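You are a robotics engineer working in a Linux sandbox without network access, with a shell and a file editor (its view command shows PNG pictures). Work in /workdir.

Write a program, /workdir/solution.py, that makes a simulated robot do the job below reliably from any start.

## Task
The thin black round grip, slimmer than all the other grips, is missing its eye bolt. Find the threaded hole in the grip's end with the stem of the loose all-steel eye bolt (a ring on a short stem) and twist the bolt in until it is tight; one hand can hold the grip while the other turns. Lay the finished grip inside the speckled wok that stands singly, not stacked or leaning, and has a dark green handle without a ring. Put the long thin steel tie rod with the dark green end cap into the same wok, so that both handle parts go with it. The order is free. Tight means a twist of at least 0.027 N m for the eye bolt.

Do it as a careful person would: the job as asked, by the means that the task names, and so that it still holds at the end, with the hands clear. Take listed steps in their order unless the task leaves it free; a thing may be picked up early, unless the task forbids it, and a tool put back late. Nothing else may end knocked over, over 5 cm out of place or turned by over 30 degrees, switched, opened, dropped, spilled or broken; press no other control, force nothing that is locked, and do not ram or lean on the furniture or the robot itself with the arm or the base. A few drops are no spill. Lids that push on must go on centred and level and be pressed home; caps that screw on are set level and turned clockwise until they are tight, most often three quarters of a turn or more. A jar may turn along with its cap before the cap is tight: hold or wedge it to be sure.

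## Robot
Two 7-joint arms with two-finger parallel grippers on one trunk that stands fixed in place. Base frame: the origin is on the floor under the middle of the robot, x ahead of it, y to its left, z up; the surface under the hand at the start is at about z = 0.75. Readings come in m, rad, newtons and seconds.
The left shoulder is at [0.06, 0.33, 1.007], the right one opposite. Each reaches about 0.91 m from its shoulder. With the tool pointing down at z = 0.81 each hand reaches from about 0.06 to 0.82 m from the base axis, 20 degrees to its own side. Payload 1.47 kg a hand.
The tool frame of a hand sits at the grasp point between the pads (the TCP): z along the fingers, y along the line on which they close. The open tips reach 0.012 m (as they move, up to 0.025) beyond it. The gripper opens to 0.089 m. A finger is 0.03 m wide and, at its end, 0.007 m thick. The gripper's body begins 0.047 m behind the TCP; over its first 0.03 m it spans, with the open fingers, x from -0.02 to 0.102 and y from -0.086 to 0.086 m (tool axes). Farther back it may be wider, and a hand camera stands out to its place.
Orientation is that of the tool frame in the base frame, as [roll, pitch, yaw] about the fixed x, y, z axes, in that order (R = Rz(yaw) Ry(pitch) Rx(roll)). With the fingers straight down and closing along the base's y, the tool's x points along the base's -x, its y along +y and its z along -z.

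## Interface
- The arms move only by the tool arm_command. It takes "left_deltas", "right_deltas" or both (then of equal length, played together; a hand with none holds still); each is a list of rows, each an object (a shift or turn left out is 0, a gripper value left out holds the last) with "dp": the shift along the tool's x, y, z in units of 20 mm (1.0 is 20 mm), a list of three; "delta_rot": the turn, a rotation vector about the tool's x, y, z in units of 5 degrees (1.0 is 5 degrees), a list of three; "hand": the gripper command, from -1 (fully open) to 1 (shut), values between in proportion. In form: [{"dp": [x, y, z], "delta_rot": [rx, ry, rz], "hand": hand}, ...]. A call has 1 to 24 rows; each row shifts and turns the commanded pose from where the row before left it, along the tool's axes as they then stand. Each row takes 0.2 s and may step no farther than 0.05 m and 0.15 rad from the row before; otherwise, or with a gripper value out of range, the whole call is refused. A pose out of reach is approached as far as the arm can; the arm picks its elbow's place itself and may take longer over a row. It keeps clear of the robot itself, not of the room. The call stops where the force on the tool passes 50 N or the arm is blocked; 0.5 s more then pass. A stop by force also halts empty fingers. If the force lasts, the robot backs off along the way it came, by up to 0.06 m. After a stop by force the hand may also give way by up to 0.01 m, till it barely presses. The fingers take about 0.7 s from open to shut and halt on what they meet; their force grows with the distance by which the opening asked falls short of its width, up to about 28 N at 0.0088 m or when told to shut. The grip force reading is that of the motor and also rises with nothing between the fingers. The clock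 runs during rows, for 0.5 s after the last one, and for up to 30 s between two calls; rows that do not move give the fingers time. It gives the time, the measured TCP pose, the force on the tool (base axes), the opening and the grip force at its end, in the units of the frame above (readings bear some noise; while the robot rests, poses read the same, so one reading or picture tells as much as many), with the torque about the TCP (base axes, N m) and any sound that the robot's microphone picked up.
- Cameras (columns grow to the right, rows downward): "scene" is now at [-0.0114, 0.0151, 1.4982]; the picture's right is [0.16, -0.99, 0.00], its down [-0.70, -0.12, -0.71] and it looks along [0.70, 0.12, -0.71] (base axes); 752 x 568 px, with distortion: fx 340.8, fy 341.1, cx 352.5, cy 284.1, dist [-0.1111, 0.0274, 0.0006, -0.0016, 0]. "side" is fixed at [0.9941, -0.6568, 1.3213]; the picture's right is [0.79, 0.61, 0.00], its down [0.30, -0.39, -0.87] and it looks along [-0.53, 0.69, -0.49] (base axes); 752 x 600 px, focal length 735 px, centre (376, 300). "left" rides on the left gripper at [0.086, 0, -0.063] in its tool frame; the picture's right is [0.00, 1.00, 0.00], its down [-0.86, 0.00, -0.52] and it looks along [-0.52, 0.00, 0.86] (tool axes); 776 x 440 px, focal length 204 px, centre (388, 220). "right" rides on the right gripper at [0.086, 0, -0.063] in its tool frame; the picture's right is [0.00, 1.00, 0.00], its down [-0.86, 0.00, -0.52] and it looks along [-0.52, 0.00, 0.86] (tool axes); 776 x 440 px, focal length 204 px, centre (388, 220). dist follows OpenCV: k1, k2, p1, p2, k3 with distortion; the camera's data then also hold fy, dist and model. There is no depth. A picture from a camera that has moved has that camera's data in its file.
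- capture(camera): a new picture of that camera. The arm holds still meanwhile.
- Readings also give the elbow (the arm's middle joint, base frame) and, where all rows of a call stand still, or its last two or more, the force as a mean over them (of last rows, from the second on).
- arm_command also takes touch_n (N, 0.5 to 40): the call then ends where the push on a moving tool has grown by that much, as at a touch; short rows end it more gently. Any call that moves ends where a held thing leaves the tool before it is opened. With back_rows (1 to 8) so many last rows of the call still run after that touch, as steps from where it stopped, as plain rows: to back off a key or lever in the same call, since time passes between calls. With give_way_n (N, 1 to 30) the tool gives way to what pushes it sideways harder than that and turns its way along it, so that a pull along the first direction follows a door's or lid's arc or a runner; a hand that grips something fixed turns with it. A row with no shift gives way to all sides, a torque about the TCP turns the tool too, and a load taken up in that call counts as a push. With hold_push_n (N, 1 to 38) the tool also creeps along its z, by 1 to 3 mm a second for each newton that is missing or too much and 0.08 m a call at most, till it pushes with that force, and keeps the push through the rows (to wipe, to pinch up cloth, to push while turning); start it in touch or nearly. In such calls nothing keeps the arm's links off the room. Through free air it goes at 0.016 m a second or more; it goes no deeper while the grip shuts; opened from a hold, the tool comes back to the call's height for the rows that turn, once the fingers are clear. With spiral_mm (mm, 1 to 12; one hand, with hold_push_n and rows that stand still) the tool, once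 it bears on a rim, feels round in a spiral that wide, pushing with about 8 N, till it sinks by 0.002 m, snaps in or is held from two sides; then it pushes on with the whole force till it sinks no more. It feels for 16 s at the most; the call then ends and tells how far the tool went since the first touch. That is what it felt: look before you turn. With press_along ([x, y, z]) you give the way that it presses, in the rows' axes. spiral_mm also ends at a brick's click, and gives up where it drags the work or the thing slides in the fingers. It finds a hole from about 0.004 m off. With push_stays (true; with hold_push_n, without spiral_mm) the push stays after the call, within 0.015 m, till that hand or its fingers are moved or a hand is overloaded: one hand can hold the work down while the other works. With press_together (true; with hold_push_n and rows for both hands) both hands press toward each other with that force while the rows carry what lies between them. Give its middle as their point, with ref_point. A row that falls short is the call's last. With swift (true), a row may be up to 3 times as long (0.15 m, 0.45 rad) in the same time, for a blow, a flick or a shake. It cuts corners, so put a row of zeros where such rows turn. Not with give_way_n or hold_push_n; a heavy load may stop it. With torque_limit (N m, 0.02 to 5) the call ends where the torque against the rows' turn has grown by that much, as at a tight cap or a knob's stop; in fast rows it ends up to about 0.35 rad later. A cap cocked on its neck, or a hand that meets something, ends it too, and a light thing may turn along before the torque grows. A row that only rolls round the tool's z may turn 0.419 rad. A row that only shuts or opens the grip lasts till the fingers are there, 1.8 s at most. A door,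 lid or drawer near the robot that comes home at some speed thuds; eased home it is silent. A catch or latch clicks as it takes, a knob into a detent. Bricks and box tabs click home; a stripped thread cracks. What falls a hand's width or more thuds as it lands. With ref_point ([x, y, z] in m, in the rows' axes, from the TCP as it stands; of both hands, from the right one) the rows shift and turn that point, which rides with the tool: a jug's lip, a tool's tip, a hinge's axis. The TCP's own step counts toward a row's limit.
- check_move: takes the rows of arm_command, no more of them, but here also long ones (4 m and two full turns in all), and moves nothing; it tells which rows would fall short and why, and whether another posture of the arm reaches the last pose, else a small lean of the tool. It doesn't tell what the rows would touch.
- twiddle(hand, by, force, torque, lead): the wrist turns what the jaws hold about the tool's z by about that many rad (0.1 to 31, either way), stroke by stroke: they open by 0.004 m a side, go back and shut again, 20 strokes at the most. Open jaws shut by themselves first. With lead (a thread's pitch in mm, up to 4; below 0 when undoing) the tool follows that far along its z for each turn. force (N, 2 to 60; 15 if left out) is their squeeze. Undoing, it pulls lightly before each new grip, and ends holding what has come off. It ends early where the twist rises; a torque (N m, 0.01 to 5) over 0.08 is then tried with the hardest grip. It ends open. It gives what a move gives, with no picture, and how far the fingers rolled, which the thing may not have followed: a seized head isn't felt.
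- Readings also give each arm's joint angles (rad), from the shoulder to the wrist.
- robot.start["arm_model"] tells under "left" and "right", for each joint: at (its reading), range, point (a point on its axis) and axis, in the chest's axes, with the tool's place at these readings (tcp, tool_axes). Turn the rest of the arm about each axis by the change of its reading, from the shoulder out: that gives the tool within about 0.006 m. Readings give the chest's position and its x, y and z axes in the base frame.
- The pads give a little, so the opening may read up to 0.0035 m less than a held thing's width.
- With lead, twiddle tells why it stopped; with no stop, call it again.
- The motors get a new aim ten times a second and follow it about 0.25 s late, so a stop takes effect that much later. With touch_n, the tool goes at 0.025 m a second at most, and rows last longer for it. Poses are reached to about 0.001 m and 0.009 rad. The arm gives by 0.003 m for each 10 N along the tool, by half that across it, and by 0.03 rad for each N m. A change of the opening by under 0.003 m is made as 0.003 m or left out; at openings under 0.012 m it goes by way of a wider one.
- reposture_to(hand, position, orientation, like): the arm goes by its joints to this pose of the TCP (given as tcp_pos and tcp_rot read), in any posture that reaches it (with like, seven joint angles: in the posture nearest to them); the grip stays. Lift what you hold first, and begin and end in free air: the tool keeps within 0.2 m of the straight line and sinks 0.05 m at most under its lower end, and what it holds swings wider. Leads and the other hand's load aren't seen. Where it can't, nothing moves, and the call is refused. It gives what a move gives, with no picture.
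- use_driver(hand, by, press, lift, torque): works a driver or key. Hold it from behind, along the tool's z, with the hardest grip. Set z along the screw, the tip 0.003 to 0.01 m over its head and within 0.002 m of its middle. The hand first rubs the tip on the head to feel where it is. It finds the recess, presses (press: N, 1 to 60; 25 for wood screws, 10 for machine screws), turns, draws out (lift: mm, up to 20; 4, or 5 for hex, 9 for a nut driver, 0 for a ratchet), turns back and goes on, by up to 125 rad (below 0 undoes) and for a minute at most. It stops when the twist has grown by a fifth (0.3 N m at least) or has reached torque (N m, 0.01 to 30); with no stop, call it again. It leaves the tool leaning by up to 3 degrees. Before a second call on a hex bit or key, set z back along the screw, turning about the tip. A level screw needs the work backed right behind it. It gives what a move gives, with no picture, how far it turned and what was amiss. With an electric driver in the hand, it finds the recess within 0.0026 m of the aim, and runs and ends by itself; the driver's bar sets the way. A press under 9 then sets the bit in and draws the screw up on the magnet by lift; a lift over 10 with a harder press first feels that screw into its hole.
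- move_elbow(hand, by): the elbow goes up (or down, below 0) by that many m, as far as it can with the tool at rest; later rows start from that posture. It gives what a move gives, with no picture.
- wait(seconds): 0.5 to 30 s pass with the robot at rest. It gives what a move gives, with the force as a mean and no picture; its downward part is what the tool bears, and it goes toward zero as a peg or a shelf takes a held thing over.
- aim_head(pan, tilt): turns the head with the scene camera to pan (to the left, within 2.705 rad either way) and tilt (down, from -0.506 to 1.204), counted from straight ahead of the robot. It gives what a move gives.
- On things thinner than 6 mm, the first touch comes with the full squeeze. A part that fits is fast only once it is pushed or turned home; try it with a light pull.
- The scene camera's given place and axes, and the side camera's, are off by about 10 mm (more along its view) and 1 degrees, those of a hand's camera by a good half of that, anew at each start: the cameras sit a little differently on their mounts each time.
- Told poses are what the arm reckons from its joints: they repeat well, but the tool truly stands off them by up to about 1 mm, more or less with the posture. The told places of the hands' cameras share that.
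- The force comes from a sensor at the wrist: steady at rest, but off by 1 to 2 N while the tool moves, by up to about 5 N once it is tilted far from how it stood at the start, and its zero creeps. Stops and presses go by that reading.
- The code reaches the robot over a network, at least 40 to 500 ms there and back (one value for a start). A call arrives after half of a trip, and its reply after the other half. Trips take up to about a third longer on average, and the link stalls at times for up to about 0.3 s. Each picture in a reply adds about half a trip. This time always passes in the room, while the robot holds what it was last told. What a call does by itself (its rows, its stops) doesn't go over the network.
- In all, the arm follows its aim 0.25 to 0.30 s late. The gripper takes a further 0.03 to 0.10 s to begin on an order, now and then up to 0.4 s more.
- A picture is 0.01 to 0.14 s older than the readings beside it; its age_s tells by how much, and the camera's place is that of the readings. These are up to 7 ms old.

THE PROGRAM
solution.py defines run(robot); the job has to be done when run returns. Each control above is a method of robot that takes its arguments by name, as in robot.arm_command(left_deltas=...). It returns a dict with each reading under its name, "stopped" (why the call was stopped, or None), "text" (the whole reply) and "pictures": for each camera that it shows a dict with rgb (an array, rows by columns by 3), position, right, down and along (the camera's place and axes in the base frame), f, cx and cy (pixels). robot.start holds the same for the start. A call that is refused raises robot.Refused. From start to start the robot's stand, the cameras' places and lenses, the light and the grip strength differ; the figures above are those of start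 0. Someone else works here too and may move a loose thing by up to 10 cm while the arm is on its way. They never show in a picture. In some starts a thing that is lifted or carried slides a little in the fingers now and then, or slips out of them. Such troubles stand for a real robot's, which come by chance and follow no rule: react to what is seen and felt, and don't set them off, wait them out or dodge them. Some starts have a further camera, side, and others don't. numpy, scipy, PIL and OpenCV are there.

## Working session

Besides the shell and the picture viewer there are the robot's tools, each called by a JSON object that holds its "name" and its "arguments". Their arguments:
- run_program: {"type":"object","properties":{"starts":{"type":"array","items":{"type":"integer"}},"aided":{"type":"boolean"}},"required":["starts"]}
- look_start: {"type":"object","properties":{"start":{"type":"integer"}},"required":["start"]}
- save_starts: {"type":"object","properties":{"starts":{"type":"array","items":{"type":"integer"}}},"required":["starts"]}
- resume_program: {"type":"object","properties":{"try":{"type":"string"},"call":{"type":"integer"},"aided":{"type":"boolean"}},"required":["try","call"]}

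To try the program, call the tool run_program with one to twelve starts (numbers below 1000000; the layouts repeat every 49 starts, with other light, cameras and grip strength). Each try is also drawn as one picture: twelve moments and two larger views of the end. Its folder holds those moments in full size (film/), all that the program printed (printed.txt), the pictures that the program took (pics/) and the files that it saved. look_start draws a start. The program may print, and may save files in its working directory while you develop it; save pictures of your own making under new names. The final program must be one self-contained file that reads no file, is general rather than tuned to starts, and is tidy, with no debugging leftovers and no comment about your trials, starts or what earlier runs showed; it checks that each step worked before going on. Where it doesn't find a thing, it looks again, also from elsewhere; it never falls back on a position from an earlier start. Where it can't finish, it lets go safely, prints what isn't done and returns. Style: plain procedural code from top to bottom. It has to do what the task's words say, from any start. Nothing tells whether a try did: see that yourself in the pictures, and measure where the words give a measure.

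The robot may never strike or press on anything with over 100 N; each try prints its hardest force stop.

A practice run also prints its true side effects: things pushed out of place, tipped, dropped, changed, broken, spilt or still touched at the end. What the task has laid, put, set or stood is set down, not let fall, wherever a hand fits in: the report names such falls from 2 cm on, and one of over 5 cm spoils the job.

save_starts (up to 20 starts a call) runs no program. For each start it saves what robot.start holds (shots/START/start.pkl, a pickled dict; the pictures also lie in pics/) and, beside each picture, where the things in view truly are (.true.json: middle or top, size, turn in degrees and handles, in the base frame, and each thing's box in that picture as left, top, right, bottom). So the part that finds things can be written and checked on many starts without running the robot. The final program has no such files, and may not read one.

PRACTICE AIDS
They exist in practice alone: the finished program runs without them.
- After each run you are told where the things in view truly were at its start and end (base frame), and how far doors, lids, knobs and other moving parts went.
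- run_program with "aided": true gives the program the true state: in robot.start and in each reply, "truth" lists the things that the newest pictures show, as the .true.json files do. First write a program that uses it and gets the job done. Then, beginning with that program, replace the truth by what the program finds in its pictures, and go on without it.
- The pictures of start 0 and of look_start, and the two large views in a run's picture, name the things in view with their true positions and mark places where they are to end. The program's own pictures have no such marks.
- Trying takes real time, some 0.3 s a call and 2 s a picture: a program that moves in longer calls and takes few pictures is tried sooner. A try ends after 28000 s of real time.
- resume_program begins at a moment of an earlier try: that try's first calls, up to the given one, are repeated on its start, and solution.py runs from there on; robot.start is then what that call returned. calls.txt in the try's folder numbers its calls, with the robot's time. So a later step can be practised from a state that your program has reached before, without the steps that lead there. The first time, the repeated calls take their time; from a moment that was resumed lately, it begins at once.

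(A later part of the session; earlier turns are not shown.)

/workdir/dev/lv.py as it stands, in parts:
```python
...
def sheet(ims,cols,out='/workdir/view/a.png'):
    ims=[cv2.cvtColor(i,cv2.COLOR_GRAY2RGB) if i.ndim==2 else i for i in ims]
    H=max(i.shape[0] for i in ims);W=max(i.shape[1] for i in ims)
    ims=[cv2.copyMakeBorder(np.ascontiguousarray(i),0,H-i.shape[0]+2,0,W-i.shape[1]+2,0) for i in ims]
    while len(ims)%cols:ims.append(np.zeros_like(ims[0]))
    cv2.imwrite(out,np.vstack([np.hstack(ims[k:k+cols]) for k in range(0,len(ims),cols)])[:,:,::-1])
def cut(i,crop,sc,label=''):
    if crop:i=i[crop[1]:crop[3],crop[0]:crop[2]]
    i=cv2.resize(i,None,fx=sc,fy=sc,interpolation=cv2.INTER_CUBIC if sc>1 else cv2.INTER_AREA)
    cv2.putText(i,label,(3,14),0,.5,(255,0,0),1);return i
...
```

```bash
cd /workdir && cmp solution.py dev/main.py && wc -l dev/main.py && cat dev/main.py | sed -n 1,380p
```

```text
708 dev/main.py
"""Screws the loose eye bolt into the thin grip and lays the tie rod and the grip into the single speckled wok.

The left hand looks, picks and carries. It passes the eye bolt to the right hand, stem down, and holds the grip upright
while the right hand feels for the hole and turns the bolt in. Lengths are in metres, those of drawings in millimetres.
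"""
import cv2
import numpy as np
from scipy.spatial.transform import Rotation

UP = np.array([0.0, 0.0, 1.0])
SIDE = {'left': 1, 'right': -1}
TABLE = 0.75
WOK_RADIUS, WOK_RIM = 0.157, TABLE + 0.088
FULL_OPENING = 0.089
FINGERTIP = np.array([0.0135, 0.049, 0.012])    # the corner of an open finger that its camera sees, in the tool frame
REACH = 0.675                                   # how far from its shoulder the left hand picks things up
WIRE = 0.0046                                   # the thickness of the bolt's ring and stem
TIGHT = 0.12                                    # N m: more than is asked, so as to stand clear of the sensor's noise
FAINT = 0.82                                    # the share of a sure score that is enough for the best match to be had
WOOD, STEEL, BLACK, GREEN = (155, 143, 118), (205, 205, 205), (50, 50, 54), (45, 85, 85)

# Each thing is drawn from above, along the axis from its ring or blunt end to its thin end. On that axis the hand
# looks from "look" and grasps at "hold", and "middle" is half way along it. "tint" mixes the colours so that its body
# comes out dark, "least" is the score of a sure match and "rough" holds what differs when it is only to be moved.
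THINGS = {
    'tie rod': dict(frame=(-48, 100, 22), rings=[-29], bars=[(-15, 19, 14, GREEN), (19, 99, 1.8, STEEL)],
                    height=0.014, tint=(1, 0, 0), weights=(1, 3), pitch=0.002, least=0.7,
                    look=0.06, hold=0.002, middle=0.027, berth=0.02,
                    opening=0.048, clearance=0.004, width=0.028, slack=0.003,
                    rough=dict(opening=0.042, clearance=0.002, lean=0.3)),
    'eye bolt': dict(frame=(-22, 34, 22), rings=[0], bars=[(13, 28, 1.8, STEEL)],
                     height=0.003, tint=(1, 0, 0), weights=(0, 1), pitch=0.0015, least=0.58,
                     look=0.02, hold=0.009, middle=0.006, berth=-0.03,
                     opening=0.041, clearance=0.0, width=0.029, slack=0.003,
                     rough=dict(opening=0.055, clearance=0.001, width=0.036, slack=0.01, lean=0)),
    'grip': dict(frame=(-82, 86, 20), rings=[], bars=[(-74, 60, 11, BLACK), (60, 77, 6.5, BLACK)],
                 height=0.011, tint=(-1.5, 3.3, -1.5), weights=(1, 0), pitch=0.003, least=0.75,
                 look=0.03, hold=-0.031, middle=-0.016, berth=0.08,
                 opening=0.043, clearance=0.003, width=0.022, slack=0.003,
                 rough=dict(opening=0.036, clearance=0.001, hold=-0.045, lean=0.3)),
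}

# The left hand works level, with its x up; the right hand points down and closes along the left hand's z.
LEVEL_YAW = np.radians(-100)
TURNING_YAW = LEVEL_YAW - np.pi / 2
RING_IN_LEFT = np.array([0.009, 0.0, 0.0225])
AXIS_DEPTH, HOVER_HEIGHT, TURNING_HEIGHT = 0.0155, 0.115, 0.077

NOW = {}                                        # the latest readings
HELD = {}                                       # what each hand has closed on
KNOWN = {}                                      # what has been found out on the way


class Trouble(Exception):
    """A step did not work."""


class Hidden(Trouble):
    """A thing cannot be seen, or the fingers cannot get at it."""


# ---------------------------------------------------------------------------------------------------------- moving

def heading(angle):
    return np.array([np.cos(angle), np.sin(angle), 0.0])


def wrap(angle):
    return (angle + np.pi) % (2 * np.pi) - np.pi


def at_height(point, height):
    return np.array([point[0], point[1], height])


def pointing_down(yaw):
    return np.c_[heading(yaw), heading(yaw - np.pi / 2), -UP]


def leaning(yaw, lean):
    """Pointing down, but with the fingertips swung to the left of the tool's x."""
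    return Rotation.from_rotvec(heading(yaw) * lean).as_matrix() @ pointing_down(yaw)


def pose(hand):
    return np.array(NOW[hand + '_tcp_pos']), Rotation.from_euler('xyz', NOW[hand + '_tcp_rot']).as_matrix()


def from_shoulder(hand, point):
    """The level distance and the bearing of a point from that hand's shoulder."""
    ahead, aside = point[0] - 0.06, point[1] - 0.33 * SIDE[hand]
    return np.hypot(ahead, aside), np.arctan2(aside, ahead)


def command(robot, hand, rows, **options):
    """Plays the rows and tells whether all of them ran."""
    for first in range(0, len(rows), 24):
        NOW.update(robot.arm_command(**{hand + '_deltas': rows[first:first + 24]}, **options))
        if NOW['stopped']:
            return False
    return True


def glide(robot, hand, target, axes=None, step=0.04, **options):
    position, present = pose(hand)
    turn = np.zeros(3) if axes is None else Rotation.from_matrix(present.T @ axes).as_rotvec()
    count = int(max(np.linalg.norm(target - position) / step, np.linalg.norm(turn) / 0.14)) + 1
    rows = []
    for done in range(count):
        frame = present @ Rotation.from_rotvec(turn * done / count).as_matrix()
        rows.append({'dp': (frame.T @ (target - position) / count / 0.02).tolist(),
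                     'delta_rot': (np.degrees(turn) / count / 5).tolist()})
    return command(robot, hand, rows, **options)


def move(robot, hand, target, axes=None, step=0.04, within=0.01):
    for _ in range(3):
        if not glide(robot, hand, target, axes, step):
            raise Trouble('the %s hand was stopped on its way' % hand)
        if np.linalg.norm(pose(hand)[0] - target) < within:
            return
    if np.linalg.norm(pose(hand)[0] - target) > max(within, 0.004):
        raise Trouble('the %s hand cannot reach its aim' % hand)


def travel(robot, hand, target, yaw=None, within=0.01):
    """Goes to the target pointing down. It turns the short way round unless that would pass the wrist's stop."""
    side, bearing = SIDE[hand], from_shoulder(hand, target)[1]
    if yaw is None:
        yaw = np.pi + side * max(0, side * bearing + 0.4)
    if pose(hand)[1][2, 2] > -0.7:
        move(robot, hand, pose(hand)[0], pointing_down(yaw))
    position, present = pose(hand)
    start = np.arctan2(present[1, 1], present[0, 1]) + np.pi / 2
    wrist, turn = side * NOW[hand + '_joint angles'][6], wrap(yaw - start)
    wrist += wrap(start - bearing - wrist) + turn
    if abs(wrist) > np.pi + 0.15:
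        turn -= 2 * np.pi * np.sign(wrist)
    legs = int(abs(turn) / 2.5) + 1
    for leg in range(1, legs):
        move(robot, hand, position + (target - position) * leg / legs, pointing_down(start + turn * leg / legs))
    move(robot, hand, target, pointing_down(yaw), within=within)


def raise_elbow(robot, hand):
    """Long swings let the elbow sag sideways, which shows as a twist of the forearm."""
    if abs(NOW[hand + '_joint angles'][4]) > 0.45:
        NOW.update(robot.move_elbow(hand=hand, by=0.2))


def park(robot, hand):
    travel(robot, hand, np.array([0.32, 0.48 * SIDE[hand], TABLE + 0.27]))


def make_room(robot, y):
    """Takes the right hand aside, low over the table, if the left one could not work at y otherwise."""
    if pose('right')[0][1] > y - 0.19:
        travel(robot, 'right', np.array([KNOWN['table'][0] - 0.01, y - 0.22, TABLE + 0.11]))


def shift(robot, hand, by, step=0.015):
    move(robot, hand, pose(hand)[0] + by, step=step)


def touch_down(robot, hand, lowest, step=0.003, force=1.5):
    """Lowers the hand gently and tells whether it met something."""
    return not glide(robot, hand, at_height(pose(hand)[0], lowest), step=step, touch_n=force)


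def jaws(robot, hand, opening):
    HELD.pop(hand, None)
    command(robot, hand, [{'hand': 1 - 2 * opening / FULL_OPENING}])


def holds(hand):
    return hand in HELD and NOW[hand + '_grip_width'] > 0.002


def check_hold(hand, width, slack=0.003):
    if abs(NOW[hand + '_grip_width'] - width) > slack:
        raise Trouble('the %s hand has no good hold' % hand)


def clasp(robot, hand, name, width, slack=0.003):
    if width < 0.008:
        jaws(robot, hand, 0.008)
    jaws(robot, hand, 0)
    HELD[hand] = name
    check_hold(hand, width, slack)


# ---------------------------------------------------------------------------------------------------------- seeing

def find_fingertip(grey, side):
    outline = np.array([[-6, 0], [6, 0], [7, 2], [9.5, 3], [13, 17], [-16.5, 17]]) * [-side, 1] + [18, 7]
    shape = cv2.fillPoly(np.ones((96, 144), np.float32), [np.int32(outline * 4)], 0)
    left, top = grey.shape[1] // 2 + side * 100 - 60, grey.shape[0] // 2 + 5
    window = cv2.resize(grey[top:top + 100, left:left + 120], None, fx=4, fy=4, interpolation=cv2.INTER_CUBIC)
    scores = cv2.matchTemplate(window, cv2.GaussianBlur(shape, (0, 0), 3), cv2.TM_CCOEFF_NORMED)
    _, score, _, corner = cv2.minMaxLoc(scores)
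    return score, np.array(corner) / 4 + [left + 18, top + 7]


def calibrate(robot, hand):
    """Works out how a hand's camera sits on its mount from where it sees the open fingertips."""
    jaws(robot, hand, FULL_OPENING)
    brightest = 0
    for count, (x, y) in enumerate([(0.31, -0.02), (0.33, 0.06), (0.29, 0.14), (0.36, 0.1), (0.27, 0.0)]):
        travel(robot, hand, np.array([x, y * SIDE[hand], TABLE + 0.17]))
        picture = robot.capture(camera=hand)['pictures'][hand]
        brightest = np.maximum(brightest, np.float32(picture['rgb']).mean(axis=2))
        (first_score, first), (second_score, second) = find_fingertip(brightest, -1), find_fingertip(brightest, 1)
        if count and min(first_score, second_score) > 0.85:
            break
    else:
        raise Trouble('the %s camera does not show the fingertips clearly' % hand)
    depth = picture['f'] * 2 * FINGERTIP[1] / np.linalg.norm(second - first)
    seen = np.append(((first + second) / 2 - [picture['cx'], picture['cy']]) / picture['f'], 1) * depth
    position, axes = pose(hand)
    told = np.array([picture['right'], picture['down'], picture['along']])
    roll = Rotation.from_rotvec(UP * np.arctan2(*(second - first)[::-1])).as_matrix()
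    between_tips = position + axes @ (FINGERTIP * [1, 0, 1])
    KNOWN[hand + ' mount'] = roll, told @ (between_tips - picture['position']) - roll.T @ seen


def look(robot, hand='left'):
    picture = robot.capture(camera=hand)['pictures'][hand]
    told = np.array([picture['right'], picture['down'], picture['along']])
    roll, offset = KNOWN[hand + ' mount']
    lens = np.array([[picture['f'], 0, picture['cx'] - 0.5], [0, picture['f'], picture['cy'] - 0.5], [0, 0, 1]])
    return dict(rgb=np.float32(picture['rgb']), position=picture['position'] + told.T @ offset, lens=lens @ roll @ told)


def flat_view(view, corner, across, down, size):
    """The picture laid on a plane: its pixel (column, row) shows the point corner + column * across + row * down."""
    warp = view['lens'] @ np.c_[across, down, corner - view['position']]
    return cv2.warpPerspective(view['rgb'], warp, size, flags=cv2.INTER_LINEAR | cv2.WARP_INVERSE_MAP,
                               borderMode=cv2.BORDER_REPLICATE)


def drawing(thing, pitch):
    back, front, side = thing['frame']
    columns, rows = round((front - back) / pitch / 1000), round(2 * side / pitch / 1000)
    x, y = np.meshgrid(back + (np.arange(4 * columns) - 1.5) * pitch * 250,
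                       (np.arange(4 * rows) - 1.5) * pitch * 250 - side)
    image = np.full(x.shape + (3,), WOOD, np.float32)
    for start, end, half_width, colour in thing['bars']:
        image[(x > start) & (x < end) & (abs(y) < half_width)] = colour
    for middle in thing['rings']:
        image[abs(np.hypot(x - middle, y) - 12.5) < 1.8] = STEEL
    return cv2.GaussianBlur(cv2.resize(image, (columns, rows), interpolation=cv2.INTER_AREA), (0, 0), 0.7)


def marks(image, thing, pitch):
    """What a thing is known by: bodies darker than both their sides, and the thin bright lines of steel."""
    light = np.log(cv2.GaussianBlur(image, (0, 0), max(0.4, 0.0007 / pitch)) + 10)
    wide, thin = (2 * round(half / pitch) + 1 for half in (0.019, 0.004))
    bodies = cv2.morphologyEx(light @ np.float32(thing['tint']), cv2.MORPH_BLACKHAT, np.ones((wide, 1)))
    lines = cv2.morphologyEx(light[..., 2], cv2.MORPH_TOPHAT, cv2.getStructuringElement(cv2.MORPH_ELLIPSE, (thin, thin)))
    return np.dstack([np.minimum(bodies, 0.7) * thing['weights'][0], np.minimum(lines, 0.2) * thing['weights'][1]])


def best_match(view, thing, middle, reach, angles, pitch):
    """The score, place and heading that fit the thing best on the free table before the wok."""
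    template = marks(drawing(thing, pitch), thing, pitch)
    back, _, side = np.array(thing['frame']) / 1000
    steps = pitch * np.arange(-round(reach / pitch), round(reach / pitch) + 1)
    size = (len(steps) + template.shape[1] - 1, len(steps) + template.shape[0] - 1)
    middle = at_height(middle, TABLE + thing['height'])
    best = (-1, middle, 0)
    for angle in angles:
        along, across = heading(angle), heading(angle + np.pi / 2)
        corner = middle + along * (steps[0] + back) + across * (steps[0] - side)
        flat = flat_view(view, corner, along * pitch, across * pitch, size)
        scores = cv2.matchTemplate(marks(flat, thing, pitch), template, cv2.TM_CCOEFF_NORMED)
        x, y = (middle[i] - KNOWN['table'][i] + steps * along[i] + steps[:, None] * across[i] for i in (0, 1))
        scores[(x < -0.135) | (x > 0.215) | (y > 0.29)] = -1
        _, score, _, (column, row) = cv2.minMaxLoc(scores)
        if score > best[0]:
            best = (score, middle + steps[column] * along + steps[row] * across, angle)
    return best


def locate(view, name, middle, reach):
    thing = THINGS[name]
    _, place, _ = best_match(view, thing, middle, reach, np.radians(np.arange(0, 360, 10)), thing['pitch'])
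    _, place, angle = best_match(view, thing, place, 0.015, np.radians(np.arange(0, 360, 3)), 0.001)
    return best_match(view, thing, place, 0.002, angle + np.radians(np.arange(-6, 6.1, 0.5)), 0.0005)


def locate_wok(view, middle, reach, least):
    """Only a wok that stands singly has a whole, level rim at one wok's height above the table."""
    pitch = 0.002
    margin, count = round(WOK_RADIUS / pitch) + 2, 2 * round(reach / pitch)
    corner = at_height(np.array(middle) - reach, WOK_RIM)
    size = count + 2 * margin
    flat = flat_view(view, corner - [margin * pitch, margin * pitch, 0], [pitch, 0, 0], [0, pitch, 0], (size, size))
    light = np.log(cv2.GaussianBlur(flat.mean(axis=2), (0, 0), 0.7) + 10)
    scores = np.zeros((count, count))
    for angle in np.radians(np.arange(0, 360, 4)):
        rim, inside = (np.int32(np.round(heading(angle) * radius / pitch)) + margin
                       for radius in (WOK_RADIUS, WOK_RADIUS - 0.006))
        rise = light[rim[1]:, rim[0]:][:count, :count] - light[inside[1]:, inside[0]:][:count, :count]
        scores += np.clip(rise / 0.25, -1, 1) / 90
    _, score, _, (column, row) = cv2.minMaxLoc(scores)
    return corner + [column * pitch, row * pitch, 0] if score > least else None


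def wok_contents(view, wok):
    """The line along which something coloured already lies in the wok: its offset from the middle and its heading."""
    pitch, half = 0.002, 50
    corner = at_height(wok - half * pitch, TABLE + 0.016)
    flat = flat_view(view, corner, [pitch, 0, 0], [0, pitch, 0], (2 * half, 2 * half))
    rows, columns = np.nonzero(np.ptp(flat, axis=2) > np.maximum(45, 0.45 * flat.max(axis=2)))
    points = (np.c_[columns, rows] - half) * pitch
    points = points[np.linalg.norm(points, axis=1) < half * pitch]
    if len(points) < 50:
        return 0.03, -np.pi / 2
    along = np.linalg.eigh(np.cov(points.T))[1][:, 1]
    yaw = np.arctan2(-abs(along[1]), -along[0] * np.sign(along[1]))
    return points.mean(axis=0) @ heading(yaw + np.pi / 2)[:2], yaw


def find_wok(robot):
    """Notes the wok, what lies in it and the middle of the free table before it."""
    peering = Rotation.from_rotvec([0, -0.26, 0]).as_matrix() @ pointing_down(np.pi)
    for x, y in [(0.56, 0.1), (0.55, 0.22), (0.5, -0.02), (0.46, 0.1)]:
        move(robot, 'left', np.array([x, y, TABLE + 0.35]), peering)
        view = look(robot)
        wok = locate_wok(view, (0.7, 0.05), 0.4, 0.75)
        if wok is not None:
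            KNOWN.update(wok=wok, contents=wok_contents(view, wok), table=at_height(wok - [0.33, 0, 0], TABLE))
            return
    raise Trouble('no wok that stands singly is to be seen')


def search(robot, name, first=0):
    """Looks from one place after another till the thing is seen for sure, and gives its place and heading."""
    lookouts = [(0.39, 0.0, 0.28), (0.36, -0.22, 0.24), (0.36, 0.18, 0.2), (0.46, -0.08, 0.2), (0.3, -0.08, 0.2)]
    matches = []
    for lookout in lookouts[first:] + lookouts[:first]:
        make_room(robot, lookout[1])
        travel(robot, 'left', np.array(lookout) + TABLE * UP)
        raise_elbow(robot, 'left')
        matches.append(locate(look(robot), name, lookout, 0.45))
        if matches[-1][0] > THINGS[name]['least']:
            break
    score, place, angle = max(matches, key=lambda match: match[0])
    if score < THINGS[name]['least'] * FAINT:
        raise Hidden('the %s is not to be seen on the table' % name)
    return place, angle


# ------------------------------------------------------------------------------------------------ picking and laying

def toward_wok(place):
    ahead, aside, _ = KNOWN['wok'] - place
    return np.clip(np.arctan2(aside, ahead), -0.7, 0.7)


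def cramped(place):
    """Whether the wok or its neighbours may be in the hand's way there."""
    return place[0] > KNOWN['table'][0] + 0.1


def either_way_round(name, place, angle, wanted):
    """The place and heading to go by if it does not matter which way round the thing sits in the fingers."""
    thing = THINGS[name]
    if name == 'eye bolt':
        return place + heading(angle) * thing['middle'] - heading(wanted) * thing['hold'], wanted
    return place, angle if np.cos(angle - wanted) > 0 else angle + np.pi


def approach(robot, hand, name, place, angle, rough):
    """Brings the hand just over the thing, looking anew at each stop, and gives its place and heading."""
    thing = THINGS[name]
    close = False
    if rough:
        place, angle = either_way_round(name, place, angle, toward_wok(place))
    for _ in range(8):
```

```bash
cd /workdir && sed -n 380,800p dev/main.py
```

```text
    for _ in range(8):
        offset, height = (thing['hold'], 0.06) if close else (thing['look'], 0.13)
        target = at_height(place + heading(angle) * offset, TABLE + height)
        if hand == 'left':
            make_room(robot, target[1])
        travel(robot, hand, target, angle + np.pi)
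        view = look(robot, hand)
        score, *found = max((locate(view, name, place, reach) for reach in (0.01, 0.12)), key=lambda match: match[0])
        if rough:
            found = either_way_round(name, *found, angle)
        steady = np.linalg.norm(found[0] - place) < (0.007 if close else 0.02) and abs(wrap(found[1] - angle)) < 0.2
        if score > thing['least'] * (FAINT if steady else 1):
            if steady and (close or rough):
                return found
            (place, angle), close = found, steady
        elif close:
            close = False
        else:
            break
    raise Hidden('the %s is not where it was seen' % name)


def grasp(robot, hand, name, found, rough=False):
    """A rough grasp serves only to move the thing: it keeps the hand's bulk away from the wok and draws the thing out."""
    thing = {**THINGS[name], **THINGS[name]['rough']} if rough else THINGS[name]
    jaws(robot, hand, 0.06)
    place, angle = approach(robot, hand, name, *found, rough)
    jaws(robot, hand, thing['opening'])
    tight_spot = rough and cramped(place)
    lean = thing['lean'] * np.clip(2 * np.sin(angle - toward_wok(place)), -1, 1) if tight_spot else 0
    target = place + heading(angle) * thing['hold'] + heading(angle + np.pi / 2) * lean * 0.02
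    move(robot, hand, at_height(target, pose(hand)[0][2] - 0.005), leaning(angle + np.pi, lean), within=0.001)
    touched = touch_down(robot, hand, TABLE + 0.015, step=0.002)
    if not touched or pose(hand)[0][2] > TABLE + 0.027 + thing['clearance'] + 0.025 * abs(lean):
        shift(robot, hand, UP * 0.06)
        raise Hidden('the fingers did not get down beside the %s' % name)
    if thing['clearance']:
        shift(robot, hand, UP * thing['clearance'])
    try:
        clasp(robot, hand, name, thing['width'], thing['slack'])
    except Trouble:
        jaws(robot, hand, thing['opening'])
        shift(robot, hand, UP * 0.06)
        raise Hidden('the fingers did not close on the %s' % name)
    if tight_spot:
        shift(robot, hand, np.array([-0.07, 0, 0.01]), step=0.007)
    shift(robot, hand, UP * 0.04, step=0.01)
    check_hold(hand, thing['width'], thing['slack'])


def set_down(robot, hand, y=None):
    """Lays what the hand holds on the table, at y or else on that thing's own place. An upright bolt is tipped over."""
    thing = THINGS[HELD[hand]]
    berth = KNOWN['table'] + [thing['hold'] - thing['middle'], thing['berth'], 0.11]
    if y is not None:
        berth[1] = y
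    travel(robot, hand, berth, np.pi)
    width = NOW[hand + '_grip_width']
    if width < 0.01:
        move(robot, hand, berth, leaning(np.pi, -0.4))
    touch_down(robot, hand, TABLE + 0.02, force=8)
    jaws(robot, hand, max(width + 0.015, 0.04))
    shift(robot, hand, UP * 0.08)


def pick(robot, name):
    """Takes the thing into the left hand. One that lies awkwardly, or too far right, is first fetched to the middle."""
    found = search(robot, name)
    if from_shoulder('left', found[0])[0] < REACH and not cramped(found[0]):
        try:
            grasp(robot, 'left', name, found)
            return
        except Hidden:
            found = search(robot, name, first=3)
    if from_shoulder('left', found[0])[0] < REACH:
        grasp(robot, 'left', name, found, rough=True)
        set_down(robot, 'left')
    else:
        KNOWN['chances'] = 0
        park(robot, 'left')
        if holds('right'):
            set_down(robot, 'right')
        if 'right mount' not in KNOWN:
            calibrate(robot, 'right')
        grasp(robot, 'right', name, found, rough=True)
        set_down(robot, 'right')
        park(robot, 'right')
    grasp(robot, 'left', name, search(robot, name))


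def place_in_wok(name, gap):
    """The tool's pose over the wok, beside what lies in it, leaning outward as far as the reach demands."""
    thing = THINGS[name]
    offset, yaw = KNOWN['contents']
    target = KNOWN['wok'] + heading(yaw + np.pi / 2) * (offset - gap) + heading(yaw) * (thing['middle'] - thing['hold'])
    lean = np.clip((from_shoulder('left', target)[0] - 0.695) / 0.24, 0, 0.5)
    return target + UP * 0.047, leaning(yaw, lean)


def lay_in_wok(robot, name, gap):
    """Crosses the rim by feel, as the load may have tipped in the fingers, and lets go only when it rests."""
    width = THINGS[name]['width']
    over, axes = place_in_wok(name, gap)
    travel(robot, 'left', KNOWN['wok'] + [-0.28, -0.03, 0.047], KNOWN['contents'][1])
    move(robot, 'left', np.array([KNOWN['wok'][0] - 0.2, over[1], over[2]]), axes)
    if not glide(robot, 'left', over, axes, step=0.008, touch_n=2):
        raise Trouble('the %s did not get over the rim' % name)
    wok = locate_wok(look(robot), KNOWN['wok'], 0.12, 0.55)
    if wok is not None:
        KNOWN['wok'] = wok
    over, axes = place_in_wok(name, gap)
    if np.linalg.norm(over - pose('left')[0]) > 0.015:
        move(robot, 'left', over, axes)
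    move(robot, 'left', at_height(over, WOK_RIM - 0.008), axes, step=0.02)
    touched = touch_down(robot, 'left', TABLE + 0.02)
    check_hold('left', width)
    if not touched or pose('left')[0][2] > WOK_RIM - 0.025:
        raise Trouble('the %s did not come to rest in the wok' % name)
    jaws(robot, 'left', width + 0.008)
    move(robot, 'left', over + UP * 0.02, axes, step=0.02)


# --------------------------------------------------------------------------------------------------- fitting the bolt

def hold_level(robot):
    """Brings the left hand over the middle of the table and turns it so that its load stands upright."""
    spot = np.array([KNOWN['table'][0] + 0.01, -0.02, TABLE + 0.125])
    travel(robot, 'left', spot, np.pi)
    move(robot, 'left', spot, np.c_[UP, np.cross(heading(LEVEL_YAW), UP), heading(LEVEL_YAW)], within=0.002)
    check_hold('left', THINGS[HELD['left']]['width'])
    return pose('left')


def bring_right(robot, target):
    travel(robot, 'right', target + [0, -0.06, 0.02], TURNING_YAW)
    travel(robot, 'right', target, TURNING_YAW, within=0.0008)


def hand_over_bolt(robot):
    """Passes the bolt by its ring to the right hand and notes that hand's offset from the left with the stem in line."""
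    left, axes = hold_level(robot)
    ring = left + axes @ RING_IN_LEFT
    jaws(robot, 'right', 0.025)
    bring_right(robot, ring + UP * 0.048)
    if not touch_down(robot, 'right', ring[2] + 0.026, step=0.002):
        raise Trouble('the right hand did not meet the left fingers')
    shift(robot, 'right', UP * 0.001)
    clasp(robot, 'right', 'eye bolt', WIRE, 0.001)

    # The left fingers clamp the stem, which straightens it, while the right ones take a deeper hold.
    jaws(robot, 'left', 0.04)
    shift(robot, 'right', UP * 0.025 + axes[:, 2] * (AXIS_DEPTH - RING_IN_LEFT[2]))
    check_hold('right', WIRE, 0.001)
    clasp(robot, 'left', 'eye bolt', WIRE, 0.0015)
    jaws(robot, 'right', 0.02)
    shift(robot, 'right', UP * -0.014)
    clasp(robot, 'right', 'eye bolt', WIRE, 0.001)
    KNOWN['in line'], KNOWN['chances'] = pose('right')[0] - pose('left')[0], 2
    jaws(robot, 'left', 0.06)
    shift(robot, 'right', UP * 0.025)


def turn_right(robot, angle, degrees_a_row, **options):
    count = int(abs(np.degrees(angle)) / degrees_a_row) + 1
    return command(robot, 'right', [{'delta_rot': [0, 0, np.degrees(angle) / count / 5]}] * count, **options)


def start_thread(robot, over):
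    """Feels the stem into the hole, turns it under a light push and pulls to learn whether the thread has caught.

    Gives the height of the hand at which it did.
    """
    for spiral in (4, 7):
        travel(robot, 'right', over, TURNING_YAW, within=0.0008)
        check_hold('right', WIRE, 0.001)
        weight = NOW['right_force'][2]
        if not touch_down(robot, 'right', over[2] - 0.06, step=0.002):
            break
        command(robot, 'right', [{}] * 2, hold_push_n=6, spiral_mm=spiral)
        turn_right(robot, np.pi, 12, hold_push_n=4)
        depth = pose('right')[0][2]
        for _ in range(12):
            shift(robot, 'right', UP * 0.0015)
            if NOW['right_force'][2] < weight - 1.5:
                return depth
            if pose('right')[0][2] > depth + 0.005:
                break
        move(robot, 'right', at_height(pose('right')[0], over[2]))
    raise Trouble('the thread did not catch')


def snug_up(robot, idle_twist):
    """Turns on in small steps and tells whether the bolt resists as a tight one does."""
    for _ in range(8):
        command(robot, 'right', [{'delta_rot': [0, 0, 0.6]}, {}, {}])
        if NOW['right_ft_torque'][2] > idle_twist + TIGHT:
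            return True
    return False


def screw_in(robot, height):
    """Turns the bolt by half turns, centring the hand on the bolt by the side force of each."""
    first_force = None
    KNOWN['threaded'] = False
    for _ in range(20):
        last_force = np.array(NOW['right_force'])
        jaws(robot, 'right', 0.044)
        idle_force, idle_twist = np.array(NOW['right_force']), NOW['right_ft_torque'][2]
        mean_force = ((idle_force if first_force is None else first_force) + last_force) / 2 - idle_force
        move(robot, 'right', at_height(pose('right')[0] + np.clip(mean_force / 1400, -0.002, 0.002), height))
        if NOW['right_joint angles'][6] > 0.3:
            turn_right(robot, -np.pi, 22)
        clasp(robot, 'right', 'eye bolt', WIRE, 0.004)
        KNOWN['threaded'] = True
        check_hold('left', THINGS['grip']['width'])
        first_force = np.array(NOW['right_force'])
        if not turn_right(robot, 1.0 - NOW['right_joint angles'][6], 8, torque_limit=0.06) and snug_up(robot, idle_twist):
            return
    raise Trouble('the bolt does not get tight')


# ------------------------------------------------------------------------------------------------------------ the job

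def get_ready(robot):
    park(robot, 'right')
    calibrate(robot, 'left')
    find_wok(robot)


def put_tie_rod(robot):
    pick(robot, 'tie rod')
    lay_in_wok(robot, 'tie rod', 0.044)


def pick_bolt(robot):
    """A bolt that cannot be seen or reached may lie against the grip, so the grip is moved away first."""
    try:
        pick(robot, 'eye bolt')
    except Hidden:
        pick(robot, 'grip')
        y = pose('left')[0][1]
        set_down(robot, 'left', y + 0.12 if y < 0.05 else y - 0.12)
        pick(robot, 'eye bolt')


def fit_bolt(robot):
    if not holds('right') and not KNOWN['threaded']:
        KNOWN['chances'] = 0
        pick_bolt(robot)
        hand_over_bolt(robot)
    pick(robot, 'grip')
    left, _ = hold_level(robot)
    over = at_height(left + KNOWN['in line'], left[2] + HOVER_HEIGHT)
    height = left[2] + TURNING_HEIGHT
    if KNOWN['threaded']:
        jaws(robot, 'right', 0.044)
        bring_right(robot, over + UP * 0.015)
    else:
        KNOWN['chances'] -= 1
        check_hold('right', WIRE, 0.001)
        bring_right(robot, over)
        height = min(height, start_thread(robot, over) - 0.001)
    screw_in(robot, height)
    jaws(robot, 'right', 0.044)
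    shift(robot, 'right', UP * 0.05)
    park(robot, 'right')


def put_grip(robot):
    if not holds('left'):
        pick(robot, 'grip')
    lay_in_wok(robot, 'grip', 0.074)


def recover(robot):
    """Parts the hands and lays down what they hold, save a bolt that has chances left to find the hole."""
    if np.linalg.norm((pose('right')[0] - pose('left')[0])[:2]) < 0.1:
        if holds('right') and (KNOWN['threaded'] or holds('left') and HELD['left'] == 'eye bolt'):
            jaws(robot, 'right', 0.044 if KNOWN['threaded'] else 0.02)
        shift(robot, 'right', UP * 0.05)
    make_room(robot, pose('left')[0][1])
    position = pose('left')[0]
    if position[2] < WOK_RIM + 0.03:
        move(robot, 'left', at_height(position, WOK_RIM + 0.047), step=0.02)
    if holds('left'):
        if position[0] > KNOWN['wok'][0] - 0.21:
            shift(robot, 'left', np.array([-0.03, 0, 0.07]))
            shift(robot, 'left', np.array([KNOWN['wok'][0] - 0.25 - position[0], 0, 0]), step=0.04)
        set_down(robot, 'left')
    if holds('right') and KNOWN['chances'] < 1:
        park(robot, 'left')
        set_down(robot, 'right')
    if not holds('right'):
        park(robot, 'right')


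def persist(robot, step, tries):
    """Tries a step till it works, putting things in order after every setback, and tells whether it did."""
    for _ in range(tries):
        try:
            if KNOWN['setback']:
                recover(robot)
                KNOWN['setback'] = False
            step(robot)
            return True
        except (Trouble, robot.Refused) as trouble:
            print('Setback:', trouble)
            KNOWN['setback'] = True
    return False


def withdraw(robot):
    KNOWN['chances'] = 0
    recover(robot)
    travel(robot, 'left', np.array([0.38, 0.2, TABLE + 0.3]))


def run(robot):
    NOW.update(robot.start)
    KNOWN.update(setback=False, threaded=False, chances=0)
    ready = persist(robot, get_ready, 2)
    rod_laid = ready and persist(robot, put_tie_rod, 5)
    tight = ready and persist(robot, fit_bolt, 14)
    grip_laid = tight and persist(robot, put_grip, 6)
    persist(robot, withdraw, 3)
    steps = {'laying the tie rod into the wok': rod_laid, 'screwing the eye bolt tight': tight,
             'laying the grip into the wok': grip_laid}
    undone = [step for step, done in steps.items() if not done]
    print('Not done: ' + ', '.join(undone) if undone else 'All done.')
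```

```bash
cd /workdir && ls runs/025_start54 runs/025_start54/pics; cat runs/025_start54/printed.txt; cat dev/off.py; cat dev/tail.py; cat dev/lv.py
```

```text
runs/025_start54:
calls.txt
film
film.png
pics
printed.txt
solution.py

runs/025_start54/pics:
000_left.json
000_left.png
000_right.json
000_right.png
000_scene.json
000_scene.png
000_side.json
000_side.png
005_left.json
005_left.png
007_left.json
007_left.png
009_left.json
009_left.png
012_left.json
012_left.png
014_left.json
014_left.png
016_left.json
016_left.png
023_left.json
023_left.png
025_left.json
025_left.png
027_left.json
027_left.png
030_left.json
030_left.png
032_left.json
032_left.png
034_left.json
034_left.png
Setback: no wok that stands singly is to be seen
Setback: no wok that stands singly is to be seen
Not done: laying the tie rod into the wok, screwing the eye bolt tight, laying the grip into the wok
import sys;sys.path.insert(0,'/workdir/dev')
from lv import *
import main as M
from scipy.spatial.transform import Rotation
np.set_printoptions(precision=1,suppress=True,linewidth=200)
class Fake:
    def __init__(s,p):s.p=p
    def capture(s,camera):return {'pictures':s.p}
def view(L,i):
    t,r,p=L[i];M.KNOWN.update(r['known']);M.KNOWN['table']=r['known'].get('table',M.at_height(M.KNOWN['wok']-[0.33,0,0],0.75));h='left' if 'left' in p else 'right'
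    return M.look(Fake(p),h)
def raw(v,name,middle,reach):
    th=M.THINGS[name]
    _,place,_=M.best_match(v,th,middle,reach,np.radians(np.arange(0,360,10)),th['pitch'])
    _,place,a=M.best_match(v,th,place,0.015,np.radians(np.arange(0,360,3)),0.001)
    return M.best_match(v,th,place,0.002,a+np.radians(np.arange(-6,6.1,0.5)),0.0005)
def tcp(L,i,h='left'):
    return np.array([q for _,q,_ in L[:i] if 'time' in q][-1][h+'_tcp_pos'])


import inspect, pickle, traceback
_LOG = []
class _Proxy:
    def __init__(self, robot):
        self._r = robot; self.start = robot.start; self.Refused = robot.Refused
        _LOG.append(('start', {k: v for k, v in robot.start.items() if k != 'pictures'}, robot.start.get('pictures', {})))
    def __getattr__(self, name):
        def call(**kw):
            stack = [f.function for f in inspect.stack(0)[1:] if f.filename.endswith('solution.py')]
            r = getattr(self._r, name)(**kw)
            d = {k: v for k, v in r.items() if k != 'pictures'}
            d['call'] = name; d['args'] = kw; d['stack'] = stack[::-1]; d['known'] = dict(KNOWN)
            _LOG.append((stack[2] if name == 'capture' and stack[0] == 'look' and stack[1] == 'x' else stack[1] if stack[0] == 'look' else stack[0], d, r.get('pictures', {})))
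            return r
        return call
_run = run
def run(robot):
    try:
        _run(_Proxy(robot))
    except Exception as e:
        print('EXC', repr(e)[:200], [f.name for f in traceback.extract_tb(e.__traceback__)][1:])
    finally:
        pickle.dump(_LOG, open('log.pkl', 'wb'))
import sys,cv2,numpy as np,pickle,glob
def load(run): return pickle.load(open(f'/workdir/runs/{run}/log.pkl','rb'))
def pics(L,tag,cam='left'):
    return [(p[cam],r) for t,r,p in L if t==tag and cam in p]
def sheet(ims,cols,out='/workdir/view/a.png'):
    ims=[cv2.cvtColor(i,cv2.COLOR_GRAY2RGB) if i.ndim==2 else i for i in ims]
    H=max(i.shape[0] for i in ims);W=max(i.shape[1] for i in ims)
    ims=[cv2.copyMakeBorder(np.ascontiguousarray(i),0,H-i.shape[0]+2,0,W-i.shape[1]+2,0) for i in ims]
    while len(ims)%cols:ims.append(np.zeros_like(ims[0]))
    cv2.imwrite(out,np.vstack([np.hstack(ims[k:k+cols]) for k in range(0,len(ims),cols)])[:,:,::-1])
def cut(i,crop,sc,label=''):
    if crop:i=i[crop[1]:crop[3],crop[0]:crop[2]]
    i=cv2.resize(i,None,fx=sc,fy=sc,interpolation=cv2.INTER_CUBIC if sc>1 else cv2.INTER_AREA)
    cv2.putText(i,label,(3,14),0,.5,(255,0,0),1);return i
if __name__=='__main__':
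    # lv.py cols scale runglob tag:cam[@crop] ...
    cols,sc=int(sys.argv[1]),float(sys.argv[2]);ims=[]
    for run in sorted(sum([glob.glob('/workdir/runs/'+g) for g in sys.argv[3].split(',')],[])):
        run=run.split('/')[-1];L=load(run)
        for a in sys.argv[4:]:
            crop=None
            if '@' in a:a,c=a.split('@');crop=list(map(int,c.split(',')))
            tag,cam=(a.split(':')+['left'])[:2]
            for p,r in pics(L,tag,cam):ims.append(cut(p['rgb'],crop,sc,run+' '+tag))
    sheet(ims,cols)
```

```bash
cd /workdir && python3 - <<'E'
import sys;sys.path.insert(0,'dev')
from lv import *
ims=[]
for n in ['000_scene','000_side','005_left','007_left','009_left','012_left','014_left','016_left']:
    ims.append(cut(cv2.imread(f'runs/025_start54/pics/{n}.png')[:,:,::-1].copy(),None,0.9,n))
sheet(ims,2)
E
cat runs/025_start54/pics/009_left.json; cat runs/025_start54/calls.txt | head -40
```

```text
{"position": [0.4619, 0.1, 1.1386], "right": [-0.0004, 1.0, -0.0009], "down": [0.6982, 0.001, 0.7159], "along": [0.7159, -0.0004, -0.6982], "f": 204.2, "cx": 388.0, "cy": 220.0, "age_s": 0.127}1 3.2 s arm_command
2 4.1 s arm_command
3 6.4 s arm_command
4 6.5 s capture
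5 7.9 s arm_command
6 8.0 s capture
7 10.4 s arm_command
8 10.5 s capture
9 12.9 s arm_command
10 13.1 s capture
11 15.3 s arm_command
12 15.5 s capture
13 17.3 s arm_command
14 17.4 s capture
15 18.4 s arm_command
16 20.0 s arm_command
17 21.7 s arm_command
18 23.7 s arm_command
19 23.9 s capture
20 25.2 s arm_command
21 25.4 s capture
22 27.7 s arm_command
23 27.9 s capture
24 30.2 s arm_command
25 30.4 s capture
26 33.4 s arm_command
27 33.5 s capture
28 35.1 s arm_command
29 35.3 s capture
30 36.3 s arm_command
31 37.1 s arm_command
32 38.6 s arm_command
```

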